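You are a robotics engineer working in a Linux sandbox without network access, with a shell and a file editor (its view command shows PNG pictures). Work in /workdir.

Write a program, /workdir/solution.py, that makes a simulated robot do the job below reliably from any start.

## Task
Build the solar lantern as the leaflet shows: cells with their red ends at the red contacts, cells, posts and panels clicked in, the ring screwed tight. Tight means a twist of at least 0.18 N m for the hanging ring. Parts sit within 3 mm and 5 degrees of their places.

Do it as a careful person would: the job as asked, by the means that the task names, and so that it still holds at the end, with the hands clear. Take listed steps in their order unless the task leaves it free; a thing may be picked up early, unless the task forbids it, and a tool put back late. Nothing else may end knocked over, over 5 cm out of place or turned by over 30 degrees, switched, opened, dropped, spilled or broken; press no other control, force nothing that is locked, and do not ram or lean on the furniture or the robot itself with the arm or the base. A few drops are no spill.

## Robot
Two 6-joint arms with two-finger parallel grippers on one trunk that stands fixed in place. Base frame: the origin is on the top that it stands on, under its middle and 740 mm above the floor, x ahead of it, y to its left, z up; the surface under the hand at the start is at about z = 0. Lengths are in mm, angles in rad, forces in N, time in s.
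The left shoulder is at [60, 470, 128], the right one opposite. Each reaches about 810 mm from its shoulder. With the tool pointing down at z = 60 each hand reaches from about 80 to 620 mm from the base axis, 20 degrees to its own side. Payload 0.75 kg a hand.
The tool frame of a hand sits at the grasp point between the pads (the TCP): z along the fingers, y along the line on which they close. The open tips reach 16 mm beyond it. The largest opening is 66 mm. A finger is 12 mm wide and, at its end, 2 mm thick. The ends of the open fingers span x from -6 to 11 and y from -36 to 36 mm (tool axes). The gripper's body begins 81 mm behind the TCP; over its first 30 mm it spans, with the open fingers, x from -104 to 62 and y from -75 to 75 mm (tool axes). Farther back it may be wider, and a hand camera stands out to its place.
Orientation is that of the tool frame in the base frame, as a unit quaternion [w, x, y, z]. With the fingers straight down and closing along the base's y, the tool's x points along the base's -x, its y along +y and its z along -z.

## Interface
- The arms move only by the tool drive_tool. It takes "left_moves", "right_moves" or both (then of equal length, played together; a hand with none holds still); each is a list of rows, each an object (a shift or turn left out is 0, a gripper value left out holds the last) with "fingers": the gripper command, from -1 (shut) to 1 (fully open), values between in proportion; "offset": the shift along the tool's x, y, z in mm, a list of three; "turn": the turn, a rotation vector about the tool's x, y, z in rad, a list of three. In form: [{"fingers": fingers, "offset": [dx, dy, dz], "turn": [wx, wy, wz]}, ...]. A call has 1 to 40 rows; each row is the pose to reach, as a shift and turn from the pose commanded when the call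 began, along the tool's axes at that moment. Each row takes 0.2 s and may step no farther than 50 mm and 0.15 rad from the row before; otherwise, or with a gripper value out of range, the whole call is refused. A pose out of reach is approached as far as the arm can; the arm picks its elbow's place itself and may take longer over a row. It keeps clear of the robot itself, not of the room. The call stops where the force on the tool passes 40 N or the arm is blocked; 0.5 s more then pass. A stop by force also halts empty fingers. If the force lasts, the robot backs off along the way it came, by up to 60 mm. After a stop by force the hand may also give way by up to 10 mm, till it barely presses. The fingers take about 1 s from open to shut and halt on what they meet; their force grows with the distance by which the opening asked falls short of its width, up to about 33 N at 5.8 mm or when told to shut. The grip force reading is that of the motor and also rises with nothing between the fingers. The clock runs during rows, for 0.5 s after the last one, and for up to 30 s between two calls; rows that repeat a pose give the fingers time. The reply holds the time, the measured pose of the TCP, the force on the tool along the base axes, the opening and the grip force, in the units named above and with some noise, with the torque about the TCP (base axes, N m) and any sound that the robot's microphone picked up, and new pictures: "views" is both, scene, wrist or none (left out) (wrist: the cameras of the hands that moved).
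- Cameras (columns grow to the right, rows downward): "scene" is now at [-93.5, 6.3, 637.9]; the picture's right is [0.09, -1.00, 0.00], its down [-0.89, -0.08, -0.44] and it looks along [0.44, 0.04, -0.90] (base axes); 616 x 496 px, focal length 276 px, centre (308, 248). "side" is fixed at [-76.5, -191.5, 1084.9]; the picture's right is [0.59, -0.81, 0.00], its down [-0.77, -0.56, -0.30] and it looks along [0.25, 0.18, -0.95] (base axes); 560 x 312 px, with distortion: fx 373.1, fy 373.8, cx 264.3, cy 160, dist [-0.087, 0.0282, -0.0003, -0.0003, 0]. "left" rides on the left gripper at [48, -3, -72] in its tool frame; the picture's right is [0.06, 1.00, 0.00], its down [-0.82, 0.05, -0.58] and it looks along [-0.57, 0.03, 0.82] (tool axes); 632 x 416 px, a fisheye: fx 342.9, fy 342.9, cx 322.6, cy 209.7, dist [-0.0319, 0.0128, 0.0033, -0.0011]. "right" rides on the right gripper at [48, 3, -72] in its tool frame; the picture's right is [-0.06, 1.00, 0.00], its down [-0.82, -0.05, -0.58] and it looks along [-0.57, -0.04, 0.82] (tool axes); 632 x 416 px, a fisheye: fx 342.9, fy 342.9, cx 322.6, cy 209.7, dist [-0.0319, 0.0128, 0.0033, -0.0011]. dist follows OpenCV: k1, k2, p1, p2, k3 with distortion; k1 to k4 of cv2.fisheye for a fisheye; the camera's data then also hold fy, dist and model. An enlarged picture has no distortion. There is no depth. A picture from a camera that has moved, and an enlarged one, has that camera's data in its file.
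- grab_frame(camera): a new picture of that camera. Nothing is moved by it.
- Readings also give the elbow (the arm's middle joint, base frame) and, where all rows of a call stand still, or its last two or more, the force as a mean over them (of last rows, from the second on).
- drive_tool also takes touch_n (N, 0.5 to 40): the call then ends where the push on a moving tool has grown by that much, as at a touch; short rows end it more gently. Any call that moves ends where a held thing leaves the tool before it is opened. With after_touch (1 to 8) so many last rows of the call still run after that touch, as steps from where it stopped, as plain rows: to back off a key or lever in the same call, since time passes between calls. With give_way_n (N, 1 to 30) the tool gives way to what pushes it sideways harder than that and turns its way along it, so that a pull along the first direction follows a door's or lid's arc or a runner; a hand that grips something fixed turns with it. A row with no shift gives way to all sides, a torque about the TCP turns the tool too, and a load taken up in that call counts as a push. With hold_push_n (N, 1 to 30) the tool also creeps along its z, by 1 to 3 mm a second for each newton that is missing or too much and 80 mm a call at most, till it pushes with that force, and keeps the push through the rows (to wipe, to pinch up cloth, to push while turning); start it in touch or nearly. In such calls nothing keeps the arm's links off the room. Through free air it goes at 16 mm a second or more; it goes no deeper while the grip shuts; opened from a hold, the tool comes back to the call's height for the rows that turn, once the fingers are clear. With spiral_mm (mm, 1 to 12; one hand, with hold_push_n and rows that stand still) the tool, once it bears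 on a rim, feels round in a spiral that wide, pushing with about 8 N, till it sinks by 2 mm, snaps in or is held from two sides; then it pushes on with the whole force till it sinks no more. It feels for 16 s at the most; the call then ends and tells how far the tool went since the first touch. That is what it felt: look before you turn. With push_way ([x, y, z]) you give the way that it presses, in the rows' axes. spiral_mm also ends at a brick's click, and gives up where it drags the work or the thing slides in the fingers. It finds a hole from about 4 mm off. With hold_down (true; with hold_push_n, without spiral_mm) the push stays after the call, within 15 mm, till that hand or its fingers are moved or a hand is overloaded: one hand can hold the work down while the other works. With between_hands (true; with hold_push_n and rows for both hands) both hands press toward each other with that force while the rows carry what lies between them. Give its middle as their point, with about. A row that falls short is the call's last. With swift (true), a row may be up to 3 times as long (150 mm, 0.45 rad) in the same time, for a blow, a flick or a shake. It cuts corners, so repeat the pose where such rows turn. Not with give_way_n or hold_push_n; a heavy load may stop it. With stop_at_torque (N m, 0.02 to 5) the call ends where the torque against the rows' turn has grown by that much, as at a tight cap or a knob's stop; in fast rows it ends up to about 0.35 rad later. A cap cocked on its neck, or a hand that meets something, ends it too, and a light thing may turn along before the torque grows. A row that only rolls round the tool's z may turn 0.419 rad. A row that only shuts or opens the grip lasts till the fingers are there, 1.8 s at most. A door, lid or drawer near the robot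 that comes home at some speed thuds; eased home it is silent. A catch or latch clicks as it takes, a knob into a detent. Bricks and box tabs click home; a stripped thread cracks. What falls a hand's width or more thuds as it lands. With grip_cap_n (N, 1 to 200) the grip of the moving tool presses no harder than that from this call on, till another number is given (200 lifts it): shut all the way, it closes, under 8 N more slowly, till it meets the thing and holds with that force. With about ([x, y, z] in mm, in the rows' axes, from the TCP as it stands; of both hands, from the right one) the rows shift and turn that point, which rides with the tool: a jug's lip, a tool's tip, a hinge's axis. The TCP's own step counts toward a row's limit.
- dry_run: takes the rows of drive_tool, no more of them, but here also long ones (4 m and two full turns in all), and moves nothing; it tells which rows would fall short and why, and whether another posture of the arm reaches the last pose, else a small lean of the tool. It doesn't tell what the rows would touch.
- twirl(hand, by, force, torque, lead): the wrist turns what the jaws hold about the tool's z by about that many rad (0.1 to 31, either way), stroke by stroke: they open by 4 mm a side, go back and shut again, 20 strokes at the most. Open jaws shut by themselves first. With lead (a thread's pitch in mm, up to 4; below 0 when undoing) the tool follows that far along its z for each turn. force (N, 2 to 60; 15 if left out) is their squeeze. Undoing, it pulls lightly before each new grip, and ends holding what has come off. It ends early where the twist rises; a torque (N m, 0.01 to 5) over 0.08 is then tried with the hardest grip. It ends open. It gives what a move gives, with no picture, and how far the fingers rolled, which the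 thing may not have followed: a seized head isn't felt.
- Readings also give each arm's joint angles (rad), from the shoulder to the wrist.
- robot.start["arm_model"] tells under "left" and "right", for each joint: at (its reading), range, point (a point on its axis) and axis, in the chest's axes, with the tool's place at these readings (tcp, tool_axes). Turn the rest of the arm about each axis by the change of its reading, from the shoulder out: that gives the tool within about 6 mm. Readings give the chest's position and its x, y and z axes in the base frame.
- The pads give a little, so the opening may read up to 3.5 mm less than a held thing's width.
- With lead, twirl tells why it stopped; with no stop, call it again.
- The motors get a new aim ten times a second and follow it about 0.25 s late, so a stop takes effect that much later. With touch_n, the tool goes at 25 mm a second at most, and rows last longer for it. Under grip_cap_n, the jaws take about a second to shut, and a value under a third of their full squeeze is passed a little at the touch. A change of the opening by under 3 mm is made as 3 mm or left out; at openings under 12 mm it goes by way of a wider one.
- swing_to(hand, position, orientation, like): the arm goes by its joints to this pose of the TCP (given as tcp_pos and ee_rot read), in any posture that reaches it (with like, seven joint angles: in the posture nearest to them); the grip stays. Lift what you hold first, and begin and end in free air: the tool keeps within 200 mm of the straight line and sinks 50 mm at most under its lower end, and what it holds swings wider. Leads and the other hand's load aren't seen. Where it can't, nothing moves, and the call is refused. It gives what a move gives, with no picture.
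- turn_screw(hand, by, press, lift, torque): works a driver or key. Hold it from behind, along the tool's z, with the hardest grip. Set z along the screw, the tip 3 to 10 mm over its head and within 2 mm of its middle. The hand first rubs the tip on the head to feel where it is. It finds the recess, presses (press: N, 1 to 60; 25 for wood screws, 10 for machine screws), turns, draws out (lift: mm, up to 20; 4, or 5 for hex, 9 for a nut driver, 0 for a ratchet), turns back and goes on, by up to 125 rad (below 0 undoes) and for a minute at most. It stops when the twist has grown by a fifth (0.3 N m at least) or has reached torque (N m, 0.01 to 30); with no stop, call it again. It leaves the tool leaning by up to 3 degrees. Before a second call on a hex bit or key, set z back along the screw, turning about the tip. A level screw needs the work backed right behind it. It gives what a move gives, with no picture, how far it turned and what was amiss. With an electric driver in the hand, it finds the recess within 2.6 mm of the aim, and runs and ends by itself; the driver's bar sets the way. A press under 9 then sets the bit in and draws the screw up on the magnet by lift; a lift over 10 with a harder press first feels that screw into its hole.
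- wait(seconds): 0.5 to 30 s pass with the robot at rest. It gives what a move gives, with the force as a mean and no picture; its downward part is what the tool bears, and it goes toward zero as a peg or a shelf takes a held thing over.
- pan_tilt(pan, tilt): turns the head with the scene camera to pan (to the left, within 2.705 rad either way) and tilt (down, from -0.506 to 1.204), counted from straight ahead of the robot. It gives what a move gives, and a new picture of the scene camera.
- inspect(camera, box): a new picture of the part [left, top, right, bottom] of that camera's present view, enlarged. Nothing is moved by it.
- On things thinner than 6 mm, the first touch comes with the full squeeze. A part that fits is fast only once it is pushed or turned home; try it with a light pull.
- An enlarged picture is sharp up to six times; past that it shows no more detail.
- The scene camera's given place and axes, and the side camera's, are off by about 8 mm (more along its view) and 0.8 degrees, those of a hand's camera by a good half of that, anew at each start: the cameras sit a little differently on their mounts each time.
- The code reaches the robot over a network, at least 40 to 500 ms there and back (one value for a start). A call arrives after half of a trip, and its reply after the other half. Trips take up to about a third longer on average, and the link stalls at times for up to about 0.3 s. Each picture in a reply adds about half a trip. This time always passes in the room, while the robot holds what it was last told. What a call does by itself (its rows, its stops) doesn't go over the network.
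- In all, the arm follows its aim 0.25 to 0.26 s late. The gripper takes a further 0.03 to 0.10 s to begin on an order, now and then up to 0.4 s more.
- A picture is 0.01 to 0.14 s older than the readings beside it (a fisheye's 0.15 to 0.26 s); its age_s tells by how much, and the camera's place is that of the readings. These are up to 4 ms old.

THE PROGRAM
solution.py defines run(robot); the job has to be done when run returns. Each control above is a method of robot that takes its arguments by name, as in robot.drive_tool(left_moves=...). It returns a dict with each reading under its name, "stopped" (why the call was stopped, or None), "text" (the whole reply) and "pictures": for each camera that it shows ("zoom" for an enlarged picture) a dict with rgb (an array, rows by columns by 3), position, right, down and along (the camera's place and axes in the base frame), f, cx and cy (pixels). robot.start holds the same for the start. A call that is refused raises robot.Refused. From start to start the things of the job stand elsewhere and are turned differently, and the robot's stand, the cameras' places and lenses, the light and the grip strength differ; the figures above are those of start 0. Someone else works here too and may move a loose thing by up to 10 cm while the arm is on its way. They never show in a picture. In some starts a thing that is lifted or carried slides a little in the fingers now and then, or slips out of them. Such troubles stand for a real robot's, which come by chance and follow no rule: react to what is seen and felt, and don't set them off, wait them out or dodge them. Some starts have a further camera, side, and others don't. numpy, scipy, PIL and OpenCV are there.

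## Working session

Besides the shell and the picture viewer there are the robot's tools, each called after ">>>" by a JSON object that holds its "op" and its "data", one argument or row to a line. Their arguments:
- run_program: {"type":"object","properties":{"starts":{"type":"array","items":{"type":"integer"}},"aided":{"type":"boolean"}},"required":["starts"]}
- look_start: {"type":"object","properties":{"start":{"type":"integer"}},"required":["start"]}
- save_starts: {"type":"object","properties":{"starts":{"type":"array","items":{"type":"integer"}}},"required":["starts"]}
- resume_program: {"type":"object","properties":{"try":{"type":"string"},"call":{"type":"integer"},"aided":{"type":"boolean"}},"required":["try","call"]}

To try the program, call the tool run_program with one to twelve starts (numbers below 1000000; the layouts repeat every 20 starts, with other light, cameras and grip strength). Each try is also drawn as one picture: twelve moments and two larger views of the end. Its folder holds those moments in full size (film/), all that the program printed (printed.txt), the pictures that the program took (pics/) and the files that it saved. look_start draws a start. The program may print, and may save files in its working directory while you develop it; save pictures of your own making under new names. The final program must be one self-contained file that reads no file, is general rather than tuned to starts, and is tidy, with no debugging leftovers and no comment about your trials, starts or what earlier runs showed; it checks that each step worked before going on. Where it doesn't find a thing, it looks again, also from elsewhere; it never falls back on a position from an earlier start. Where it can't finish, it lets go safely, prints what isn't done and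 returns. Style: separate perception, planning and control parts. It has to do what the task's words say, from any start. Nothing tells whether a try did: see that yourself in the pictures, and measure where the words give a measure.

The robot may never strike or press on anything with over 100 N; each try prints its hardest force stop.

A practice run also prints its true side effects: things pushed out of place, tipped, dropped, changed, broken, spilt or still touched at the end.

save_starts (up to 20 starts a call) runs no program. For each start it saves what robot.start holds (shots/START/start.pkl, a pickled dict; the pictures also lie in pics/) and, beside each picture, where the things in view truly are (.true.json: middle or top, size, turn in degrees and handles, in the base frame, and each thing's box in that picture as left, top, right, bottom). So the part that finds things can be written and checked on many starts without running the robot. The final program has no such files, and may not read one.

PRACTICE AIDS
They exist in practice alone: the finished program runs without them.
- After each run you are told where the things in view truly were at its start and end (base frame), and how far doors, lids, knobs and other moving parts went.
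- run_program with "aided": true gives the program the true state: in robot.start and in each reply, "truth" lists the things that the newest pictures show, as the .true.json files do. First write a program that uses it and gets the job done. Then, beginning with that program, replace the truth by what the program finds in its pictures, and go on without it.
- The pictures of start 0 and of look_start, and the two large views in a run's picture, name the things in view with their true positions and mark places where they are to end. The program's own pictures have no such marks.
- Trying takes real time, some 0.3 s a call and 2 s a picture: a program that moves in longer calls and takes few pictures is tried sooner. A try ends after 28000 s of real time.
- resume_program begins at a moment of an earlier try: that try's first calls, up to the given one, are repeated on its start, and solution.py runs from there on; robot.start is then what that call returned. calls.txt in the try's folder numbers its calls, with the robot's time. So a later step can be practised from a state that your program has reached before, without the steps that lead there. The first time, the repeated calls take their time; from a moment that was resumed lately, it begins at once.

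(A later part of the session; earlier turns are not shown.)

View /workdir/v/a1.png

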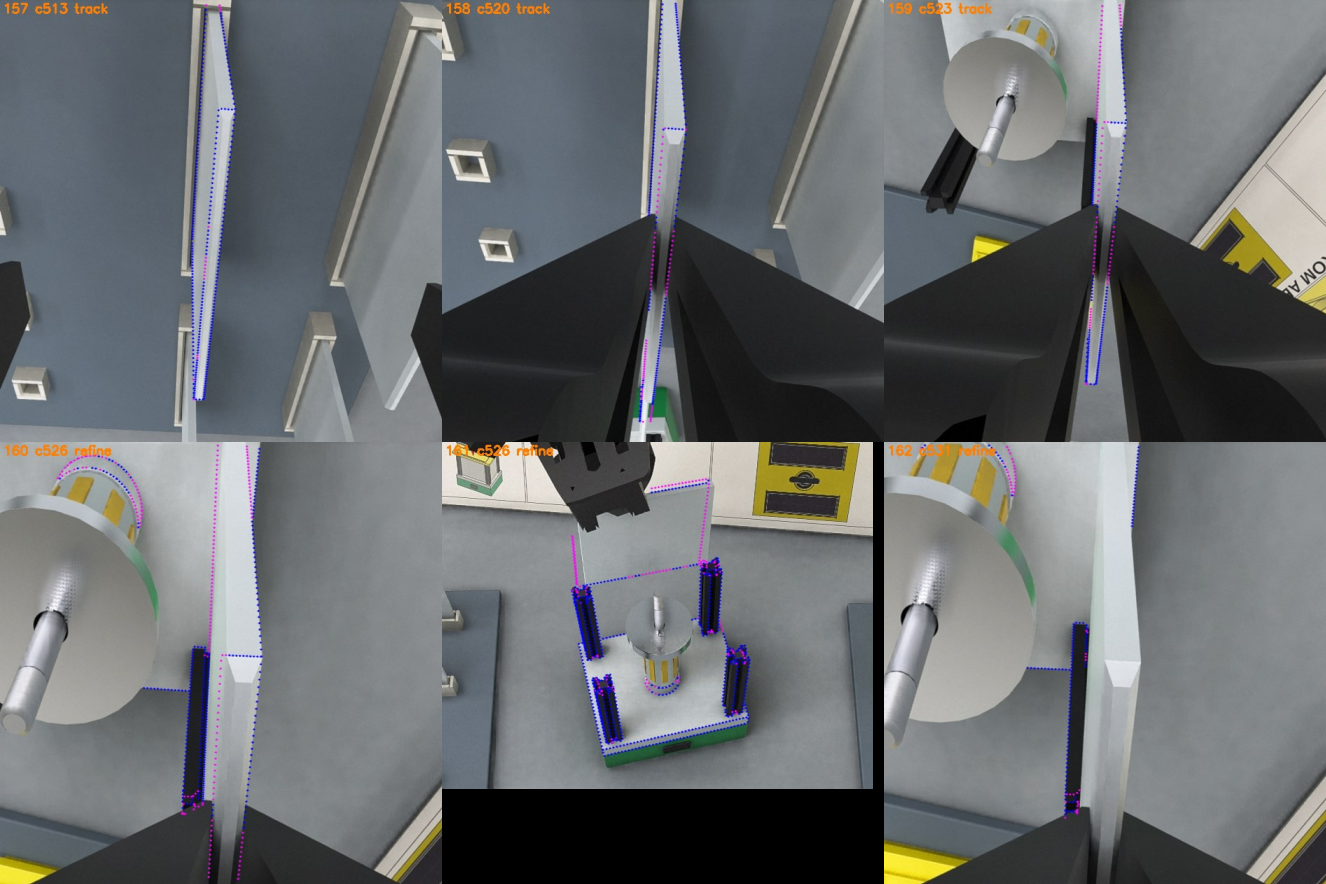

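View /workdir/v/a2.png

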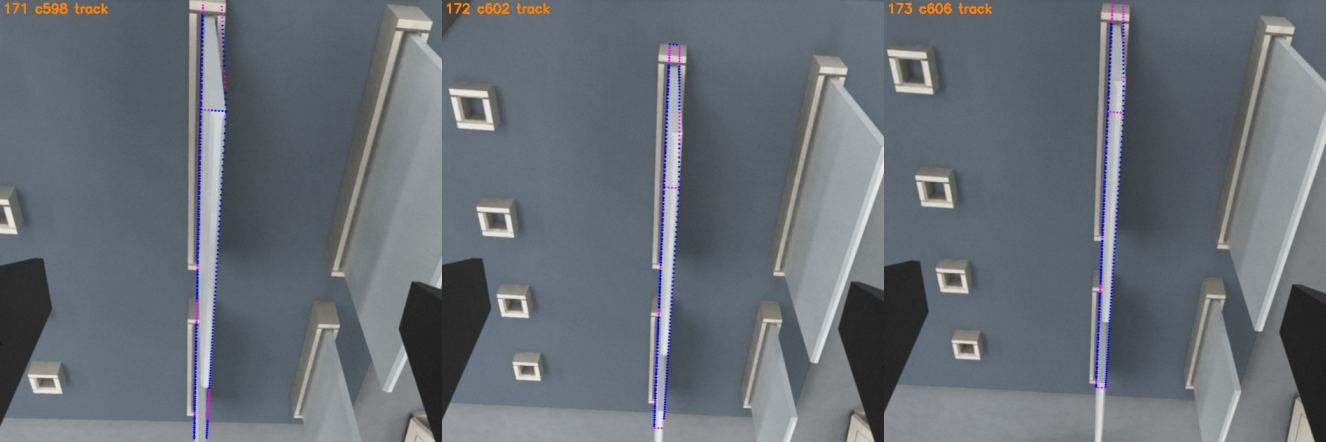

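View /workdir/v/a3.png

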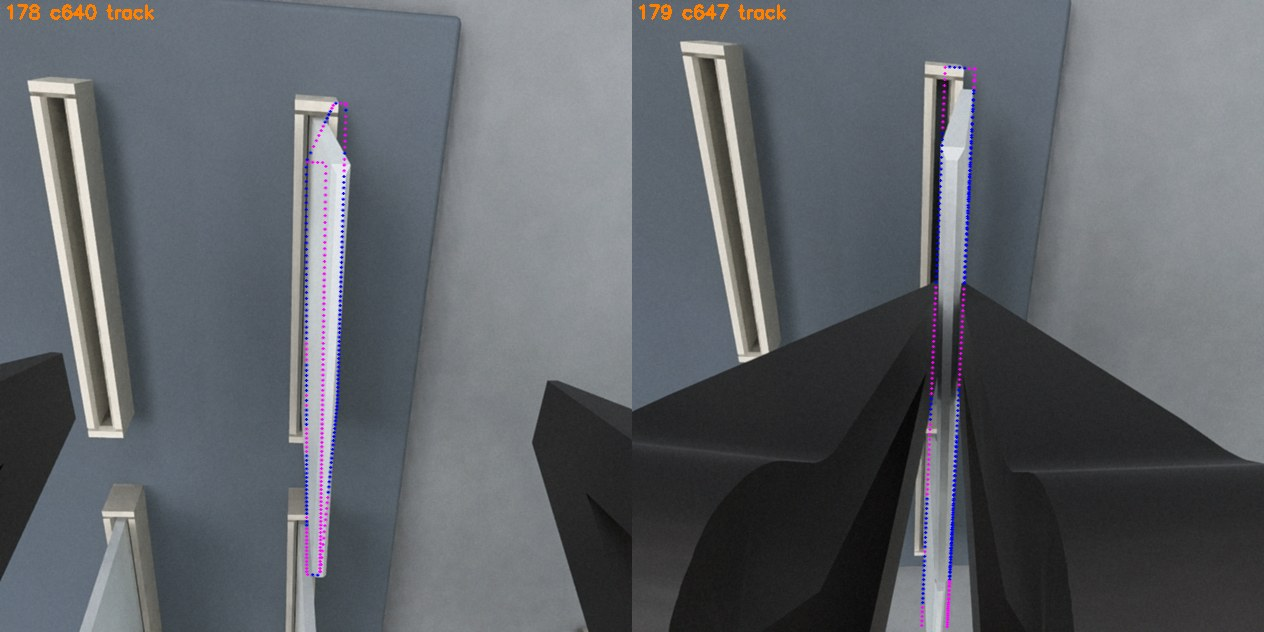

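```bash
cd /workdir && cat dev.py; cat src/c_track.py; ls runs/030_start21 | head -50; ls runs/030_start21/pics | wc -l
```

```text
import sys; sys.path.insert(0,"/workdir")
import glob,pickle,json,time,sys,os
_src=''.join(open(f).read() for f in sorted(glob.glob('/workdir/src/[a-y]_*.py')))
open('/tmp/_all.py','w').write(_src)
exec(compile(_src,'/tmp/_all.py','exec'))
from PIL import Image
np.set_printoptions(precision=2,suppress=True,linewidth=200)
def campose(c):
    u,_,v=np.linalg.svd(np.array([c['right'],c['down'],c['along']]).T); return Pose(c['position'],u@v)
def draw(view,bodies,others,k=1,crop=None,label=None):
    im=cv2.resize(np.clip(view.rgb,0,255).astype(np.uint8),None,fx=k,fy=k,interpolation=cv2.INTER_CUBIC)
    for b in bodies:
        o=Outline(view,b,others,4)
        if not len(o): continue
        o.search(3); w=o.match(1.2)[1]
        for p,x in zip((o.pixels+.5)*k-.5,w): cv2.circle(im,(int(p[0]*16),int(p[1]*16)),12,(0,0,255) if x>.5 else (255,0,255),-1,cv2.LINE_AA,4)
    if crop: im=np.ascontiguousarray(im[int(crop[1]*k):int(crop[3]*k),int(crop[0]*k):int(crop[2]*k)])
    if label: cv2.putText(im,label,(4,16),0,.55,(255,128,0),2)
    return im
def sheet(ims,out='/workdir/v/a.png',cols=3,scale=1):
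    if scale!=1: ims=[cv2.resize(i,None,fx=scale,fy=scale,interpolation=cv2.INTER_AREA) for i in ims]
    h=max(i.shape[0] for i in ims);w=max(i.shape[1] for i in ims)
    W=np.zeros((h*((len(ims)+cols-1)//cols),w*min(cols,len(ims)),3),np.uint8)
    for k,i in enumerate(ims): W[h*(k//cols):h*(k//cols)+i.shape[0],w*(k%cols):w*(k%cols)+i.shape[1]]=i
    Image.fromarray(W).save(out)
def dimfit(items,keys,rounds=4,sig=3.0,reach=(6,4,3,3)):
    """items: list of (view, [(body,maker)], others, free dict)"""
    for rd in range(rounds):
        nodes=[];sg=[]
        for v,bs,ot,fr in items:
            for n,s in fr.items():
                if n not in nodes: nodes.append(n); sg.append(s)
        N=6*len(nodes); outs=[]
        makers={b:m for v,bs,ot,fr in items for b,m in bs}
        dV={}
        for b,m in makers.items():
            b.shape=m(); dV[b]=[]
            for k in keys:
                D[k]+=.01; dV[b].append((m().vertices-b.shape.vertices)/.01); D[k]-=.01
            dV[b]=np.array(dV[b])
        for v,bs,ot,fr in items:
            for b,m in bs:
                o=Outline(v,b,ot,3)
                if len(o)==0: continue
                o.search(reach[min(rd,len(reach)-1)]); J=o.jacobian(nodes); Jb=o.jacobian([b])[:,:3] if b not in v.camera.chain() else 0
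                dP=dV[b][:,o.ends[:,0]]*(1-o.share)+dV[b][:,o.ends[:,1]]*o.share
                outs.append((o,np.c_[J,np.einsum('knj,nj->nk',dP,Jb)],dP))
        st=np.r_[1/np.concatenate(sg)**2,np.ones(len(keys))/sig**2]; acc=np.zeros(len(st))
        for s in np.geomspace(reach[min(rd,len(reach)-1)]/2,.8,8):
            H=np.diag(st); g=-st*acc
            for o,J,dP in outs:
                m,w=o.match(s); w=w/(o.noise()**2+s*s); H+=J.T@(J*w[:,None]); g+=J.T@(m*w)
            d=np.linalg.solve(H,g); acc+=d
            for n,t in zip(nodes,d[:N].reshape(-1,6)): n.local=n.local.nudged(t)
            for k,x in zip(keys,d[N:]): D[k]+=x
            for o,J,dP in outs: o.points=o.points+np.einsum('k,knj->nj',d[N:],dP)
        for b,m in makers.items(): b.shape=m()
    sd=np.sqrt(np.diag(np.linalg.inv(H)))[N:]
    print(', '.join(f"{k}={D[k]:.2f}({s:.2f})" for k,s in zip(keys,sd)))
def rect(view,pose,xs,ys,k=6,grid=5):
    X,Y=np.meshgrid(np.arange(xs[0],xs[1],1/k),np.arange(ys[1],ys[0],-1/k))
    uv=view.project(pose(np.c_[X.ravel(),Y.ravel(),0*X.ravel()])).reshape(*X.shape,2).astype(np.float32)
    im=cv2.remap(np.clip(view.rgb,0,255).astype(np.uint8),uv,None,cv2.INTER_CUBIC)
    for x in range(int(np.ceil(xs[0]/grid))*grid,xs[1],grid):
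        for y in range(int(np.ceil(ys[0]/grid))*grid,ys[1],grid):
            cv2.circle(im,(int((x-xs[0])*k),int((ys[1]-y)*k)),1,(255,0,0) if x%(2*grid)==0 and y%(2*grid)==0 else (0,0,255),-1)
        if x%(2*grid)==0: cv2.putText(im,str(x),(int((x-xs[0])*k)-8,12),0,.4,(255,0,255),1)
    for y in range(int(np.ceil(ys[0]/grid/2))*grid*2,ys[1],grid*2): cv2.putText(im,str(y),(0,int((ys[1]-y)*k)+4),0,.4,(255,0,255),1)
    return im
exec(open('/workdir/z_dev.py').read().split('def hush')[0]); _z=open('/workdir/z_dev.py').read(); exec(_z[_z.index('def _persist'):_z.index('def TRUTH')])
def LOG(*a): print(*a)

def ps(p): return f'({p.p[0]:.0f},{p.p[1]:.0f},{p.p[2]:.0f} y{p.yaw:.0f})'


# ---------------------------------------------------------------- perception: fitting shapes to pictures

OPPONENT = np.array([[1 / 3, 1 / 3, 1 / 3], [1.3, -1.3, 0], [-0.65, -0.65, 1.3]]).T
SLIDE = 26


def tone(rgb):
    """Log brightness and two log colour ratios."""
    return np.log(np.maximum(rgb, 0) + 25.0) @ OPPONENT


class View:
    """A picture and the frame of the camera that took it."""

    def __init__(self, picture, camera):
        self.camera = camera
        self.rgb = np.asarray(picture["rgb"], np.float32)
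        self.height, self.width = self.rgb.shape[:2]
        self.f = float(picture["f"])
        self.centre = np.array([picture["cx"], picture["cy"]]) - 0.5
        self.dist = np.array(picture["dist"]) if picture.get("model") == "fisheye" else None
        self.smooth = cv2.GaussianBlur(self.rgb, (0, 0), 0.7)
        self.halved, self.gradients = None, {}

    def coarser(self, level):
        """The same view at 1 / 2 ** level of its size."""
        if level == 0:
            return self
        if self.halved is None:
            half = self.halved = copy.copy(self)
            half.smooth = cv2.pyrDown(self.smooth)
            half.height, half.width = half.smooth.shape[:2]
            half.f, half.centre, half.gradients = self.f / 2, self.centre / 2, {}
        return self.halved.coarser(level - 1)

    def slopes(self, scale):
        """The gradients of the three tones in the picture shrunk by scale, with a blank border."""
        if scale not in self.gradients:
            small = cv2.resize(self.smooth, None, fx=1 / scale, fy=1 / scale, interpolation=cv2.INTER_AREA)
            tones = cv2.GaussianBlur(tone(small).astype(np.float32), (0, 0), 0.8)
            slopes = np.dstack([cv2.Sobel(tones, cv2.CV_32F, *order) / 3 for order in ((1, 0), (0, 1))])
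            self.gradients[scale] = np.pad(slopes, ((SLIDE, SLIDE + 2), (SLIDE, SLIDE + 2), (0, 0)))
        return self.gradients[scale]

    def project(self, points):
        return self.project_local(self.camera.pose.inv()(np.atleast_2d(points)))

    def project_local(self, points):
        if self.dist is None:
            return points[:, :2] / np.maximum(points[:, 2:], 1.0) * self.f + self.centre
        off_axis = np.hypot(points[:, 0], points[:, 1]) + 1e-9
        angle = np.arctan2(off_axis, points[:, 2])
        bent = angle * np.polyval(np.r_[self.dist[::-1], 1], np.minimum(angle, 1.4) ** 2)
        return points[:, :2] * (bent / off_axis * self.f)[:, None] + self.centre

    def rays(self, pixels):
        xy = (np.atleast_2d(pixels) - self.centre) / self.f
        if self.dist is None:
            return unit(np.c_[xy, np.ones(len(xy))]) @ self.camera.pose.R.T
        bent = np.hypot(xy[:, 0], xy[:, 1]) + 1e-9
        angle = bent
        for _ in range(6):
            angle = bent / np.polyval(np.r_[self.dist[::-1], 1], angle ** 2)
        return np.c_[xy * (np.sin(angle) / bent)[:, None], np.cos(angle)] @ self.camera.pose.R.T

    def on_level(self, pixels, z):
        """Where the rays through these pixels meet the level z."""
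        rays, eye = self.rays(pixels), self.camera.pose.p
        return eye + rays * ((z - eye[2]) / rays[:, 2:])

    def inside(self, pixels, margin=0):
        return ((pixels >= margin) & (pixels < [self.width - 1 - margin, self.height - 1 - margin])).all(-1)

    def colours(self, pixels):
        grid = np.asarray(pixels, np.float32).reshape(len(pixels), -1, 2)
        return cv2.remap(self.smooth, grid, None, cv2.INTER_LINEAR, borderMode=cv2.BORDER_REPLICATE)


def cast(bodies, eye, rays):
    """What each ray meets first: its distance, expected tone, the tone's spread and the body."""
    on_table = -rays[:, 2:] * (600 + eye[2]) > eye[2]
    paint = np.where(on_table, PAINTS["table"], PAINTS["room"]).astype(float)
    depth, upward, met = np.full(len(rays), np.inf), np.ones(len(rays)), np.full(len(rays), -1)
    for index, body in enumerate(bodies):
        pose = body.pose
        reach, normal, solid = body.shape.cast(pose.inv()(eye), rays @ pose.R)
        first = reach < depth
        if first.any():
            depth[first], met[first] = reach[first], index
            upward[first] = normal[first] @ pose.R[2]
            paint[first] = np.array([PAINTS[s.paint] for s in body.shape.solids])[solid[first]]
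    shade = 0.66 + 0.34 * np.maximum(upward, -0.3)
    return depth, tone(paint[:, :3] * shade[:, None]), paint[:, 3], met


class Outline:
    """Points on the edges of one body that a view should show, with the contrast expected there."""

    def __init__(self, view, body, others, spacing=5.0):
        self.view, self.body = view, body
        shape, pose, eye = body.shape, body.pose, view.camera.pose.p
        facing = shape.normals @ pose.inv()(eye) > shape.offsets
        one, two = facing[shape.edges[:, 2]], facing[shape.edges[:, 3]]
        edges = shape.edges[np.where(shape.edges[:, 4], one != two, one | two)]
        corners = view.project(pose(shape.vertices))
        lengths = np.minimum(np.linalg.norm(corners[edges[:, 0]] - corners[edges[:, 1]], axis=1), 900)
        ends = np.cumsum(np.r_[0, lengths])
        marks = np.arange(spacing / 2, ends[-1], spacing)
        index = np.searchsorted(ends, marks, side="right") - 1
        self.ends, self.share = edges[index, :2], ((marks - ends[index]) / lengths[index])[:, None]
        start, finish = shape.vertices[self.ends[:, 0]], shape.vertices[self.ends[:, 1]]
        self.points = start + (finish - start) * self.share
        self.pixels = view.project(pose(self.points))
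        along = unit(view.project(pose(self.points + 0.1 * unit(finish - start))) - self.pixels)
        self.normals = along[:, ::-1] * [1, -1]
        self.keep(view.inside(self.pixels, 4) & (view.camera.pose.inv()(pose(self.points))[:, 2] > 10))

        bodies = [body] + [b for b in others if b is not body]
        sight = pose(self.points) - eye
        self.depth = np.linalg.norm(sight, axis=1)
        self.keep(cast(bodies, eye, unit(sight))[0] > self.depth - 0.7)
        sides = [cast(bodies, eye, view.rays(self.pixels + self.normals * step)) for step in (-1.2, 1.2)]
        self.tones = np.stack([side[1] for side in sides], 1)
        self.spread = np.stack([side[2] for side in sides], 1)
        self.contrast = self.tones[:, 1] - self.tones[:, 0]
        clear = np.linalg.norm(self.contrast, axis=1) > 0.09
        clear |= (self.spread.max(1) > 1.5) & (sides[0][3] != sides[1][3])
        for depth, _, _, met in sides:
            clear &= (met == 0) | (depth > self.depth - 4)
        self.keep(clear)

    def __len__(self):
        return len(self.points)

    def keep(self, mask):
        for name, value in list(vars(self).items()):
            if isinstance(value, np.ndarray):
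                setattr(self, name, value[mask])

    def search(self, reach):
        """Find the likeliest edges of the picture across each point, up to reach pixels away."""
        steps = np.arange(-reach - 3, reach + 4)
        line = self.pixels[:, None] + self.normals[:, None] * steps[:, None]
        along = (self.normals[:, ::-1] * [1, -1])[:, None]
        profile = sum(self.view.colours(line + along * shift) for shift in (-1.5, 0, 1.5)) / 3
        steep = np.linalg.norm((profile[:, 2:] - profile[:, :-2]) @ OPPONENT, axis=2)
        left, middle, right = steep[:, 1:-3], steep[:, 2:-2], steep[:, 3:-1]
        offsets = steps[3:-3] + 0.5 * (right - left) / np.maximum(2 * middle - left - right, 1e-3)
        tones = tone(profile)
        before, after = tones[:, 1:-5], tones[:, 5:-1]
        change = after - before
        size = np.linalg.norm(change, axis=2)
        wanted = np.linalg.norm(self.contrast, axis=1)[:, None]
        agree = (change * unit(self.contrast)[:, None]).sum(2) / (size + 1e-9)
        unsure = (self.spread.max(1) > 1.5)[:, None] & (wanted < 0.45)
        agree = np.where(unsure, np.maximum(np.abs(agree), 0.7), agree)
        worth = np.clip((agree - 0.3) / 0.55, 0, 1) * np.clip(size / (0.05 + 0.25 * wanted), 0, 1) ** 2
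        for side, seen in enumerate((before, after)):
            miss = (seen - self.tones[:, side, None]) / (self.spread[:, side, None, None] * [0.55, 0.65, 0.6])
            worth = worth / (1 + (miss ** 2).sum(2) ** 2 / 4)
        worth *= (middle > left) & (middle >= right) & (middle > 2.5) & self.view.inside(line[:, 3:-3], 2)
        best = np.argsort(-worth, axis=1)[:, :4]
        self.worth = np.take_along_axis(worth, best, 1)
        self.offsets = np.take_along_axis(offsets, best, 1)

    def match(self, sigma):
        """How far each point lies from its edge, and how much that counts."""
        moved = ((self.view.project(self.body.pose(self.points)) - self.pixels) * self.normals).sum(1)
        miss = self.offsets - moved[:, None]
        weight = self.worth * np.exp(-0.5 * (miss / sigma) ** 2)
        total = weight.sum(1)
        return (weight * miss).sum(1) / (total + 1e-12), total / (total + 0.15)

    def jacobian(self, nodes, normals=None):
        """Pixels across the edge for each twist of each free frame."""
        normals = self.normals if normals is None else normals
        world = self.body.pose(self.points)
        here = self.view.project(world)
        slope = np.stack([((self.view.project(world + 0.05 * axis) - here) * normals).sum(1) / 0.05
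                          for axis in np.eye(3)], 1)
        carriers, holders = self.body.chain(), self.view.camera.chain()
        J = np.zeros((len(world), 6 * len(nodes)))
        for i, node in enumerate(nodes):
            sign = (node in carriers) - (node in holders)
            if sign:
                pose = node.pose
                J[:, 6 * i:6 * i + 6] = sign * np.c_[slope @ pose.R, np.cross(world - pose.p, slope) @ pose.R]
        return J

    def noise(self):
        """Pixel error of one point, widened since neighbours err together."""
        return 2.5 * np.hypot(0.4, 0.1 * self.view.f / self.depth)

    def trust(self):
        """Bold edges count more than faint creases."""
        return np.clip(np.linalg.norm(self.contrast, axis=1) / 0.5, 0.3, 1.3)

    def support(self):
        """The share of the points that lie on a fitting edge."""
        if not len(self):
            return 0.0
        tolerance = np.hypot(1.0, 0.3 * self.view.f / self.depth)[:, None]
        return float(np.average(self.match(tolerance)[1] > 0.5, weights=self.trust()))


def spread(xy=0.0, z=0.0, lean=0.0, yaw=0.0):
    """Standard deviations (mm, degrees) of a frame along and about its own axes."""
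    return np.r_[np.ones(2) * xy, z, np.radians(np.r_[np.ones(2) * lean, yaw])] + 1e-5


class Fit:
    """Moves free frames so that the shapes' edges fall on the pictures' edges."""

    def __init__(self, free, others):
        self.nodes = list(free)
        self.others = others
        self.priors = [node.local for node in self.nodes]
        self.stiffness = 1 / np.concatenate([free[node] for node in self.nodes]) ** 2
        self.outlines = []
        self.covariance = np.diag(1 / self.stiffness)

    def state(self):
        return [node.local for node in self.nodes]

    def restore(self, state):
        for node, local in zip(self.nodes, state):
            node.local = local

    def drift(self):
        return np.concatenate([prior.twist_to(node.local) for prior, node in zip(self.priors, self.nodes)])

    def step(self, rows):
        H, g = np.diag(self.stiffness), -self.stiffness * self.drift()
        for J, miss, weight in rows:
            H += J.T @ (J * weight[:, None])
            g += J.T @ (miss * weight)
        self.covariance = np.linalg.inv(H)
        for node, twist in zip(self.nodes, (self.covariance @ g).reshape(-1, 6)):
            node.local = node.local.nudged(twist)

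    def trace(self, sights, spacing):
        outlines = [Outline(view, body, self.others, spacing) for view, bodies in sights for body in bodies]
        return [outline for outline in outlines if len(outline)]

    def refine(self, sights, play=1.0, finest=True):
        """sights pairs each view with the bodies to fit in it; play is how far off they may be, in mm."""
        passes = [play / 2 ** i for i in range(8) if i == 0 or play / 2 ** i > 0.45]
        for error in passes[:None if finest else 3]:
            self.outlines, reaches = [], []
            for view, bodies in sights:
                for body in bodies:
                    pixels = error * view.f / np.linalg.norm(body.centre - view.camera.pose.p)
                    level = int(np.clip(np.ceil(np.log2(pixels / 6)), 0, 3))
                    for outline in self.trace([(view.coarser(level), [body])], 3.0 if level else 4.5):
                        reaches.append(int(np.clip(1.5 * pixels / 2 ** level + 1, 3, 14)))
                        outline.search(reaches[-1])
                        self.outlines.append(outline)
            jacobians = [outline.jacobian(self.nodes) for outline in self.outlines]
            for share in np.linspace(1, 0, 7):
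                rows = []
                for outline, J, reach in zip(self.outlines, jacobians, reaches):
                    sigma = 0.9 * (reach / 1.8) ** share
                    miss, weight = outline.match(sigma)
                    rows.append((J, miss, weight * outline.trust() / (outline.noise() ** 2 + sigma ** 2)))
                self.step(rows)
        return self

    def support(self, *bodies):
        """Share and number of the traced points, of all bodies or of those named, that the pictures bear out."""
        chosen = [o for o in self.outlines if o.body in bodies or not bodies]
        found = sum(o.support() * len(o) for o in chosen)
        return found / max(1, sum(map(len, chosen))), found

    def shifts(self, view, bodies, reach, count):
        """Slide the bodies' outline over the picture: its best shifts and their scores."""
        scale = max(1.0, reach / SLIDE)
        outlines = self.trace([(view, bodies)], 2.5 * scale + 2)
        if sum(map(len, outlines)) < 8:
            return outlines, []
        r = int(reach / scale + 1e-6)
        slopes = view.slopes(scale)[SLIDE - r:, SLIDE - r:]
        score = np.zeros((2 * r + 1, 2 * r + 1), np.float32)
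        for o in outlines:
            wanted = np.linalg.norm(o.contrast, axis=1)
            filters = (o.normals[:, :, None] * unit(o.contrast)[:, None]).reshape(-1, 6).astype(np.float32)
            for (u, v), mix, size in zip(np.round((o.pixels + 0.5) / scale - 0.5).astype(int), filters, wanted):
                window = slopes[v:v + 2 * r + 1, u:u + 2 * r + 1]
                score += np.clip(window @ mix / (0.04 + 0.35 * size), -0.2, 1) * min(1.0, 0.3 + size)
        score /= sum(map(len, outlines)) + 10
        rows, columns = np.nonzero(score == cv2.dilate(score, np.ones((5, 5), np.uint8)))
        best = np.argsort(-score[rows, columns])[:count]
        return outlines, [(score[rows[i], columns[i]], (np.array([columns[i], rows[i]]) - r) * scale) for i in best]

    def follow(self, outlines, shift):
        """Move the free frames so that the outlines shift by so many pixels."""
        count = sum(map(len, outlines))
        for _ in range(3):
            rows = []
            for o in outlines:
                miss = o.pixels + shift - o.view.project(o.body.pose(o.points))
                for axis in range(2):
                    J = o.jacobian(self.nodes, np.tile(np.eye(2)[axis], (len(o), 1)))
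                    rows.append((J, miss[:, axis], np.full(len(o), 1.0 / count)))
            self.step(rows)

    def acquire(self, view, bodies, reach, variants=(), tries=3, play=5.0):
        """Search widely. Each variant is a frame and a twist to try on it first."""
        start, found = self.state(), []
        for node, twist in [(self.nodes[0], np.zeros(6))] + list(variants):
            self.restore(start)
            node.local = node.local.nudged(twist)
            outlines, peaks = self.shifts(view, bodies, reach, 2)
            found += [(score, shift, outlines, self.state()) for score, shift in peaks]
        best, priors = (-1, start), self.priors
        for _, shift, outlines, state in sorted(found, key=lambda entry: -entry[0])[:tries]:
            self.restore(state)
            self.priors = state
            self.follow(outlines, shift)
            self.priors = priors
            self.refine([(view, bodies)], play, finest=False)
            share, count = self.support()
            merit = share * np.sqrt(count) * np.exp(-0.01 * (self.stiffness * self.drift() ** 2).sum())
            if merit > best[0]:
                best = merit, self.state()
        self.restore(best[1])
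        return self.refine([(view, bodies)])
calls.txt
film
film.png
log.txt
nudges.txt
o
pics
printed.txt
solution.py
state0.pkl
state1.pkl
state2.pkl
state3.pkl
state4.pkl
state5.pkl
state6.pkl
state7.pkl
state8.pkl
state9.pkl
state9r1.pkl
state9r2.pkl
state9r3.pkl
state9r4.pkl
state9r5.pkl
state9r6.pkl
state9r7.pkl
592
```

```bash
cd /workdir && cat src/d_find.py; ls runs/030_start21/pics | sed -n '300,330p'; cat t_dim.py | head -40
```

```text
# ---------------------------------------------------------------- perception: cameras and their calibration

TABLE_GREY = np.array([135.0, 140.0, 142.0])


def camera_pose(picture):
    return Pose(picture["position"], from_axes(picture["right"], picture["down"], picture["along"]))


class Camera:
    """One of the robot's cameras, with its colours balanced on the bare table."""

    def __init__(self, link, name, body):
        self.link, self.name, self.body = link, name, body
        self.whole = View(link.robot.start["pictures"][name], body)
        self.gain = np.ones(3)

    def balance(self, around, others):
        view = self.view()
        points = np.array(around) * [1, 1, 0] + np.vstack([circle(r, 0) for r in (80, 95, 110)])
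        pixels = view.project(points)
        bare = view.inside(pixels, 3) & (cast(others, self.body.pose.p, view.rays(pixels))[3] < 0)
        if bare.sum() > 10:
            self.gain = self.gain * TABLE_GREY / np.median(view.colours(pixels[bare])[:, 0], axis=0)

    def view(self, points=None, margin=12):
        """A new picture, enlarged to the given points if that shows them better."""
        box = None
        if points is not None:
            size = np.array([self.whole.width, self.whole.height])
            pixels = np.clip(self.whole.project(points), 0, size)
            middle, half = (pixels.min(0) + pixels.max(0)) / 2, np.maximum(np.ptp(pixels, axis=0) / 2 + margin, 40)
            box = np.r_[np.maximum(middle - half, 0), np.minimum(middle + half, size)].astype(int)
        if box is None or max(box[2:] - box[:2]) > 440:
            picture = self.link.call("grab_frame", camera=self.name)["pictures"][self.name]
        else:
            picture = self.link.call("inspect", camera=self.name, box=box.tolist())["pictures"]["zoom"]
        return View(dict(picture, rgb=picture["rgb"] * self.gain), self.body)


def corners_of(bodies):
    return np.vstack([body.pose(body.shape.vertices) for body in bodies])


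@dataclass
class Sighting:
    """A landmark's pose in a camera's frame; hand is None for the scene camera."""
    hand: object
    q: np.ndarray
    landmark: Body
    seen: Pose
    whitening: np.ndarray


class Calibration:
    """Finds the joints' offsets and the cameras' mounts from sightings of things that lie flat."""

    def __init__(self, hands, scene):
        self.hands, self.scene = hands, scene
        self.given = [hand.mount for hand in hands] + [scene.local]
        self.values = np.zeros(30)
        self.apply(self.values)
        self.sightings, self.tips = [], []

    def add(self, hand, view, landmark, others):
        """Fit a landmark that is closely placed already, and keep what the view says of it."""
        fit = Fit({landmark: spread(30, 30, 4, 4)}, others)
        before = fit.state()
        fit.refine([(view, [landmark])], 0.8)
        covariance = fit.covariance + np.diag(spread(0.25, 0.35, 0.2, 0.08) ** 2)
        self.sightings.append(Sighting(hand, hand and hand.q, landmark, view.camera.pose.inv() @ landmark.pose,
                                       np.linalg.cholesky(np.linalg.inv(covariance)).T))
        fit.restore(before)

    def add_fingers(self, hand):
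        """Keep where the hand's camera, as it is mounted now, sees the fingertips."""
        tips = FINGERTIP + [[0, s * WIDEST / 2, 0] for s in SIDES]
        self.tips.append((hand, tips, hand.camera.local.inv()(tips)))

    def apply(self, values):
        for hand, given, own in zip(self.hands, self.given, values[:24].reshape(2, 12)):
            hand.offsets, hand.camera.local = own[:6], given.nudged(own[6:])
            hand.update(hand.q, hand.width)
        self.scene.local = self.given[2].nudged(values[24:30])

    def solve(self):
        """Returns each sighting's miss, in standard deviations."""
        landmarks = list({s.landmark: None for s in self.sightings})
        starts = [flat(*part.pose.p[:2], part.kind.rest, part.pose.yaw) for part in landmarks]
        arm = np.r_[np.full(6, 0.04), spread(4, 5, 0.5, 0.5)]
        scale = np.r_[arm, arm, spread(8, 14, 0.9, 0.9), np.tile([60, 60, 0.3], len(starts))]

        def misses(scaled):
            values = scaled * scale
            self.apply(values)
            for landmark, start, (x, y, yaw) in zip(landmarks, starts, values[30:].reshape(-1, 3)):
                landmark.place(start.nudged([x, y, 0, 0, 0, yaw]))
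            rows = []
            for s in self.sightings:
                eye = s.hand.pose_at(s.q) @ s.hand.camera.local if s.hand else self.scene.pose
                rows.append(s.whitening @ s.landmark.pose.twist_to(eye @ s.seen))
            rows += [(hand.camera.local(seen) - tips).ravel() / 0.3 for hand, tips, seen in self.tips]
            return np.concatenate(rows + [scaled])

        result = least_squares(misses, np.r_[self.values, np.zeros(3 * len(starts))] / scale,
                               loss="soft_l1", f_scale=2.0, max_nfev=20, ftol=1e-3)
        rest = misses(result.x)
        self.values = (result.x * scale)[:30]
        return np.linalg.norm(rest[:6 * len(self.sightings)].reshape(-1, 6), axis=1) / np.sqrt(6)


# ---------------------------------------------------------------- perception: finding things


class Part(Body):
    def __init__(self, kind, pose):
        super().__init__(kind.shape, pose)
        self.kind = kind


def likeness(tones, wanted):
    """From 0 to 1, how like the wanted tones these are."""
    chroma = 0.13 + 0.3 * np.linalg.norm(wanted[..., 1:], axis=-1)
    miss = tones - wanted
    brightness = np.where(miss[..., 0] < 0, 0.42, 0.3)     # shadows darken
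    return np.exp(-0.5 * ((miss[..., 0] / brightness) ** 2 + (miss[..., 1:] ** 2).sum(-1) / chroma ** 2))


def filling(view, body, others):
    """How well the colours inside a body's outline match its paints."""
    pixels = view.project(body.pose(body.shape.vertices))
    low, high = np.maximum(pixels.min(0), 0), np.minimum(pixels.max(0), [view.width - 1, view.height - 1])
    if (high - low).min() < 3:
        return 0.0
    grid = np.stack(np.meshgrid(*np.linspace(low, high, 36).T), -1).reshape(-1, 2)
    _, wanted, spreads, met = cast([body] + [b for b in others if b is not body], view.camera.pose.p, view.rays(grid))
    if (met == 0).sum() < 10:
        return 0.0
    seen, wanted = tone(view.colours(grid[met == 0])[:, 0]), wanted[met == 0]
    even = np.abs(seen[:, 0] - wanted[:, 0] - np.median(seen[:, 0] - wanted[:, 0])) < 0.15 * spreads[met == 0]
    return float(likeness(seen, wanted).mean() * (0.4 + 0.6 * even.mean()))


def in_workspace(points):
    return (points[..., 0] > -60) & (points[..., 0] < 620) & (np.abs(points[..., 1]) < 480)


def yaw_variants(body, angles):
    """Twists that turn a body about the vertical."""
    return [(body, np.r_[0, 0, 0, body.pose.R[2] * np.radians(a)]) for a in angles if a]


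def redness(view, part, pose):
    """How red the picture is where the part's red pieces would be."""
    pieces = [solid.vertices.mean(0) for solid in part.shape.solids if solid.paint in ("red", "rust")]
    return tone(view.colours(view.project(pose(pieces)))[:, 0])[:, 1].mean()


def sweep(view, kind, rest, others):
    """Slide a kind's outline, turned every way, over each patch of a view that has its colour and no known body.

    Returns (score, pose) of the likeliest places."""
    middle = rest(kind.shape.centre * [1, 1, 0] + [0, 0, np.median(kind.shape.skin[:, 2])])
    grid = np.stack(np.meshgrid(np.arange(0, view.width, 4), np.arange(0, view.height, 4)), -1).reshape(-1, 2)
    colour = likeness(tone(view.colours(grid)[:, 0]), tone(0.85 * np.array(PAINTS[kind.key][:3])))
    grid = grid[(colour > 0.3) & in_workspace(view.on_level(grid, middle[2]))]
    grid = grid[cast(others, view.camera.pose.p, view.rays(grid))[3] < 0]
    patches, counts = np.unique(grid // (4 * SLIDE), axis=0, return_counts=True)
    period = np.clip(kind.period if rest.lean < 1 else 180, 1, 180)
    step = np.clip(900 / np.ptp(rest(kind.shape.vertices), axis=0)[:2].max(), 6, 23)
    found = []
    for anchor in (patches[counts > 3] + 0.5) * 4 * SLIDE:
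        for yaw in np.linspace(-period / 2, period / 2, int(period / step) + 1, endpoint=False):
            def lying_at(pixel):
                return Pose(view.on_level(pixel, middle[2])[0] - rot_z(yaw) @ middle, rot_z(yaw)) @ rest

            trial = Body(kind.shape, lying_at(anchor))
            for score, shift in Fit({trial: spread()}, []).shifts(view, [trial], 2 * SLIDE, 3)[1]:
                if np.abs(grid - (anchor + shift)).max(1).min() < 14:
                    found.append((score, lying_at(anchor + shift)))
    return found


def confirm(view, part, others, doubt=0.7):
    """Fit a part that lies within some millimetres of where it is placed; returns how well it matches."""
    def refined(play):
        free = {part: upright(part.pose, spread(10, doubt, 1.5, 15 if part.kind.period else 0))}
        return Fit(free, others).refine([(view, [part])], play)

    refined(6.0)
    if part.kind.period > 180:
        part.local = max([part.local, part.local @ flat(0, 0, 0, 180)], key=lambda pose: redness(view, part, pose))
    return refined(2.0).support()[0] * np.sqrt(filling(view, part, others))


def upright(pose, deviations):
    """Deviations along and about the room's axes, as they apply in a frame that lies at this pose."""
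    return np.sqrt(deviations.reshape(2, 3) ** 2 @ pose.R ** 2).ravel()


def facing(views, body):
    """The view that shows a body nearest to its middle."""
    return min(views, key=lambda view: np.linalg.norm(view.project(body.centre) - [view.width / 2, view.height / 2]))


def overlap(a, b):
    return min(one.shape.clearance(one.pose.inv()(two.pose(two.shape.skin))).min() for one, two in ((a, b), (b, a))) < 2


def find_parts(views, kinds, others, doubt=0.7):
    """Look for one part for each entry of kinds; returns those that were found."""
    found, missing = [], list(kinds)
    for _ in range(2):
        candidates, known = [], others + found
        for kind in dict.fromkeys(missing):
            places = [(score, pose, view) for view in views for score, pose in sweep(view, kind, flat(0, 0, kind.rest), known)]
            tried = []
            for _, pose, view in sorted(places, key=lambda entry: -entry[0]):
                part = Part(kind, pose)
                if (len(tried) < 4 + 2 * missing.count(kind) and view.inside(view.project(corners_of([part]))).mean() > 0.7
                        and all(np.linalg.norm(part.centre - other.centre) > (20 if match > 0.55 else 4) for match, other in tried)):
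                    tried.append((confirm(view, part, known, doubt), part))
            candidates += tried
        for match, part in sorted(candidates, key=lambda entry: -entry[0]):
            if match > 0.42 and part.kind in missing and not any(overlap(part, other) for other in found):
                missing.remove(part.kind)
                found.append(part)
    return found
331_zoom.png
334_zoom.json
334_zoom.png
336_zoom.json
336_zoom.png
337_zoom.json
337_zoom.png
340_zoom.json
340_zoom.png
341_zoom.json
341_zoom.png
349_zoom.json
349_zoom.png
350_zoom.json
350_zoom.png
358_zoom.json
358_zoom.png
359_zoom.json
359_zoom.png
369_zoom.json
369_zoom.png
376_zoom.json
376_zoom.png
379_zoom.json
379_zoom.png
382_zoom.json
382_zoom.png
383_zoom.json
383_zoom.png
387_zoom.json
387_zoom.png
exec(open('/workdir/dev.py').read())
D=dict(X=56,Y=46,H=27,t=2.9,top=2,ch=2,F=5,cx0=33.1,cx1=34.9,cy=21,cw=7,cz=18,cz1=19.6,cxt=33.6,px0=23,px1=25,py0=9.5,py1=12.5,pz=17,rod=160,rr=3,z0=0)
def mk():
    d=type('d',(),D)
    solids=[block(both(d.X),both(d.Y),(d.z0,d.F),"green"),drum(d.rr,(3,145),"steel",corners=16,rims=(False,False)),drum(d.rr,(145,d.rod-1.2),"thread",corners=16,rims=(False,False)),
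      drum(d.rr,(d.rod-1.2,d.rod),"thread",2,corners=16,rims=(False,True)),block(both(11),(-48,-46),(9,19),"black",seen=False)]
    for s in SIDES:
        end,side=(s*d.X,s*(d.X-d.t)),(s*d.Y,s*(d.Y-d.t))
        solids+=[block(end,both(d.Y),(d.z0,d.H-d.ch),"green"),block(both(d.X),side,(d.z0,d.H-d.ch),"green"),
          taper((end,both(d.Y),d.H-d.ch),((s*d.X,s*(d.X-d.top)),both(d.Y),d.H),"green"),taper((both(d.X),side,d.H-d.ch),(both(d.X),(s*d.Y,s*(d.Y-d.top)),d.H),"green")]
        for y in(-d.cy,d.cy):
            xs,ys=(s*d.cx0,s*d.cx1),(y-d.cw,y+d.cw)
            solids+=[block(xs,ys,(d.F,d.cz),"rust" if s>0 else "green"),taper((xs,ys,d.cz),((s*d.cxt,xs[1]),ys,d.cz1),"red" if s>0 else "frost")]
            solids+=[block((s*d.px0,s*d.px1),(y+t*d.py0,y+t*d.py1),(d.F,d.pz),"green") for t in SIDES]
    return Shape(solids)
sets=[LOAD(open(f'runs/010_start{st}/bench.pkl','rb').read()) for st in (25,31)]
def recal(b,DATA):
    C=b.calibration; C.sightings=[]
    for d in DATA:
        h=d['hand']; node=h.tool if h else b.scene.body
        if h: h.update(d['q'],66)
        L0=node.local
        Fit({node:spread(1.5,1.5,.2,.2)},b.everything()).refine([(d['zoom'],[d['landmark']])],1.5)
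        f=Fit({node:spread(30,30,5,5)},b.everything()).refine([(d['zoom'],[d['landmark']])],.5); C.add(f,h,d['landmark']); node.local=L0
    r=C.solve(); print(r,np.sqrt((r**2).mean()),[ps(p.pose) for p in b.parts])
for rep in range(2):
    items=[]
    for b,DATA,T in sets:
        b.base.shape=mk(); recal(b,DATA)
        for d in DATA:
            h=d['hand']
            if h and d['landmark'].kind is BASE:
                h.update(d['q'],66); B=Body(None,h.camera.pose.inv()@b.base.pose); cam=Body(None,h.camera.pose); B=Body(b.base.shape,b.base.pose)
                v=copy.copy(d['zoom']); v.camera=cam; v.source=v
                items.append((v,[(B,mk)],[Body(f.shape,f.pose) for f in h.fingers],{B:spread(.5,.5,.1,.1)}))
    dimfit(items,list(D),rounds=3,sig=1.0,reach=(4,3,3))
```

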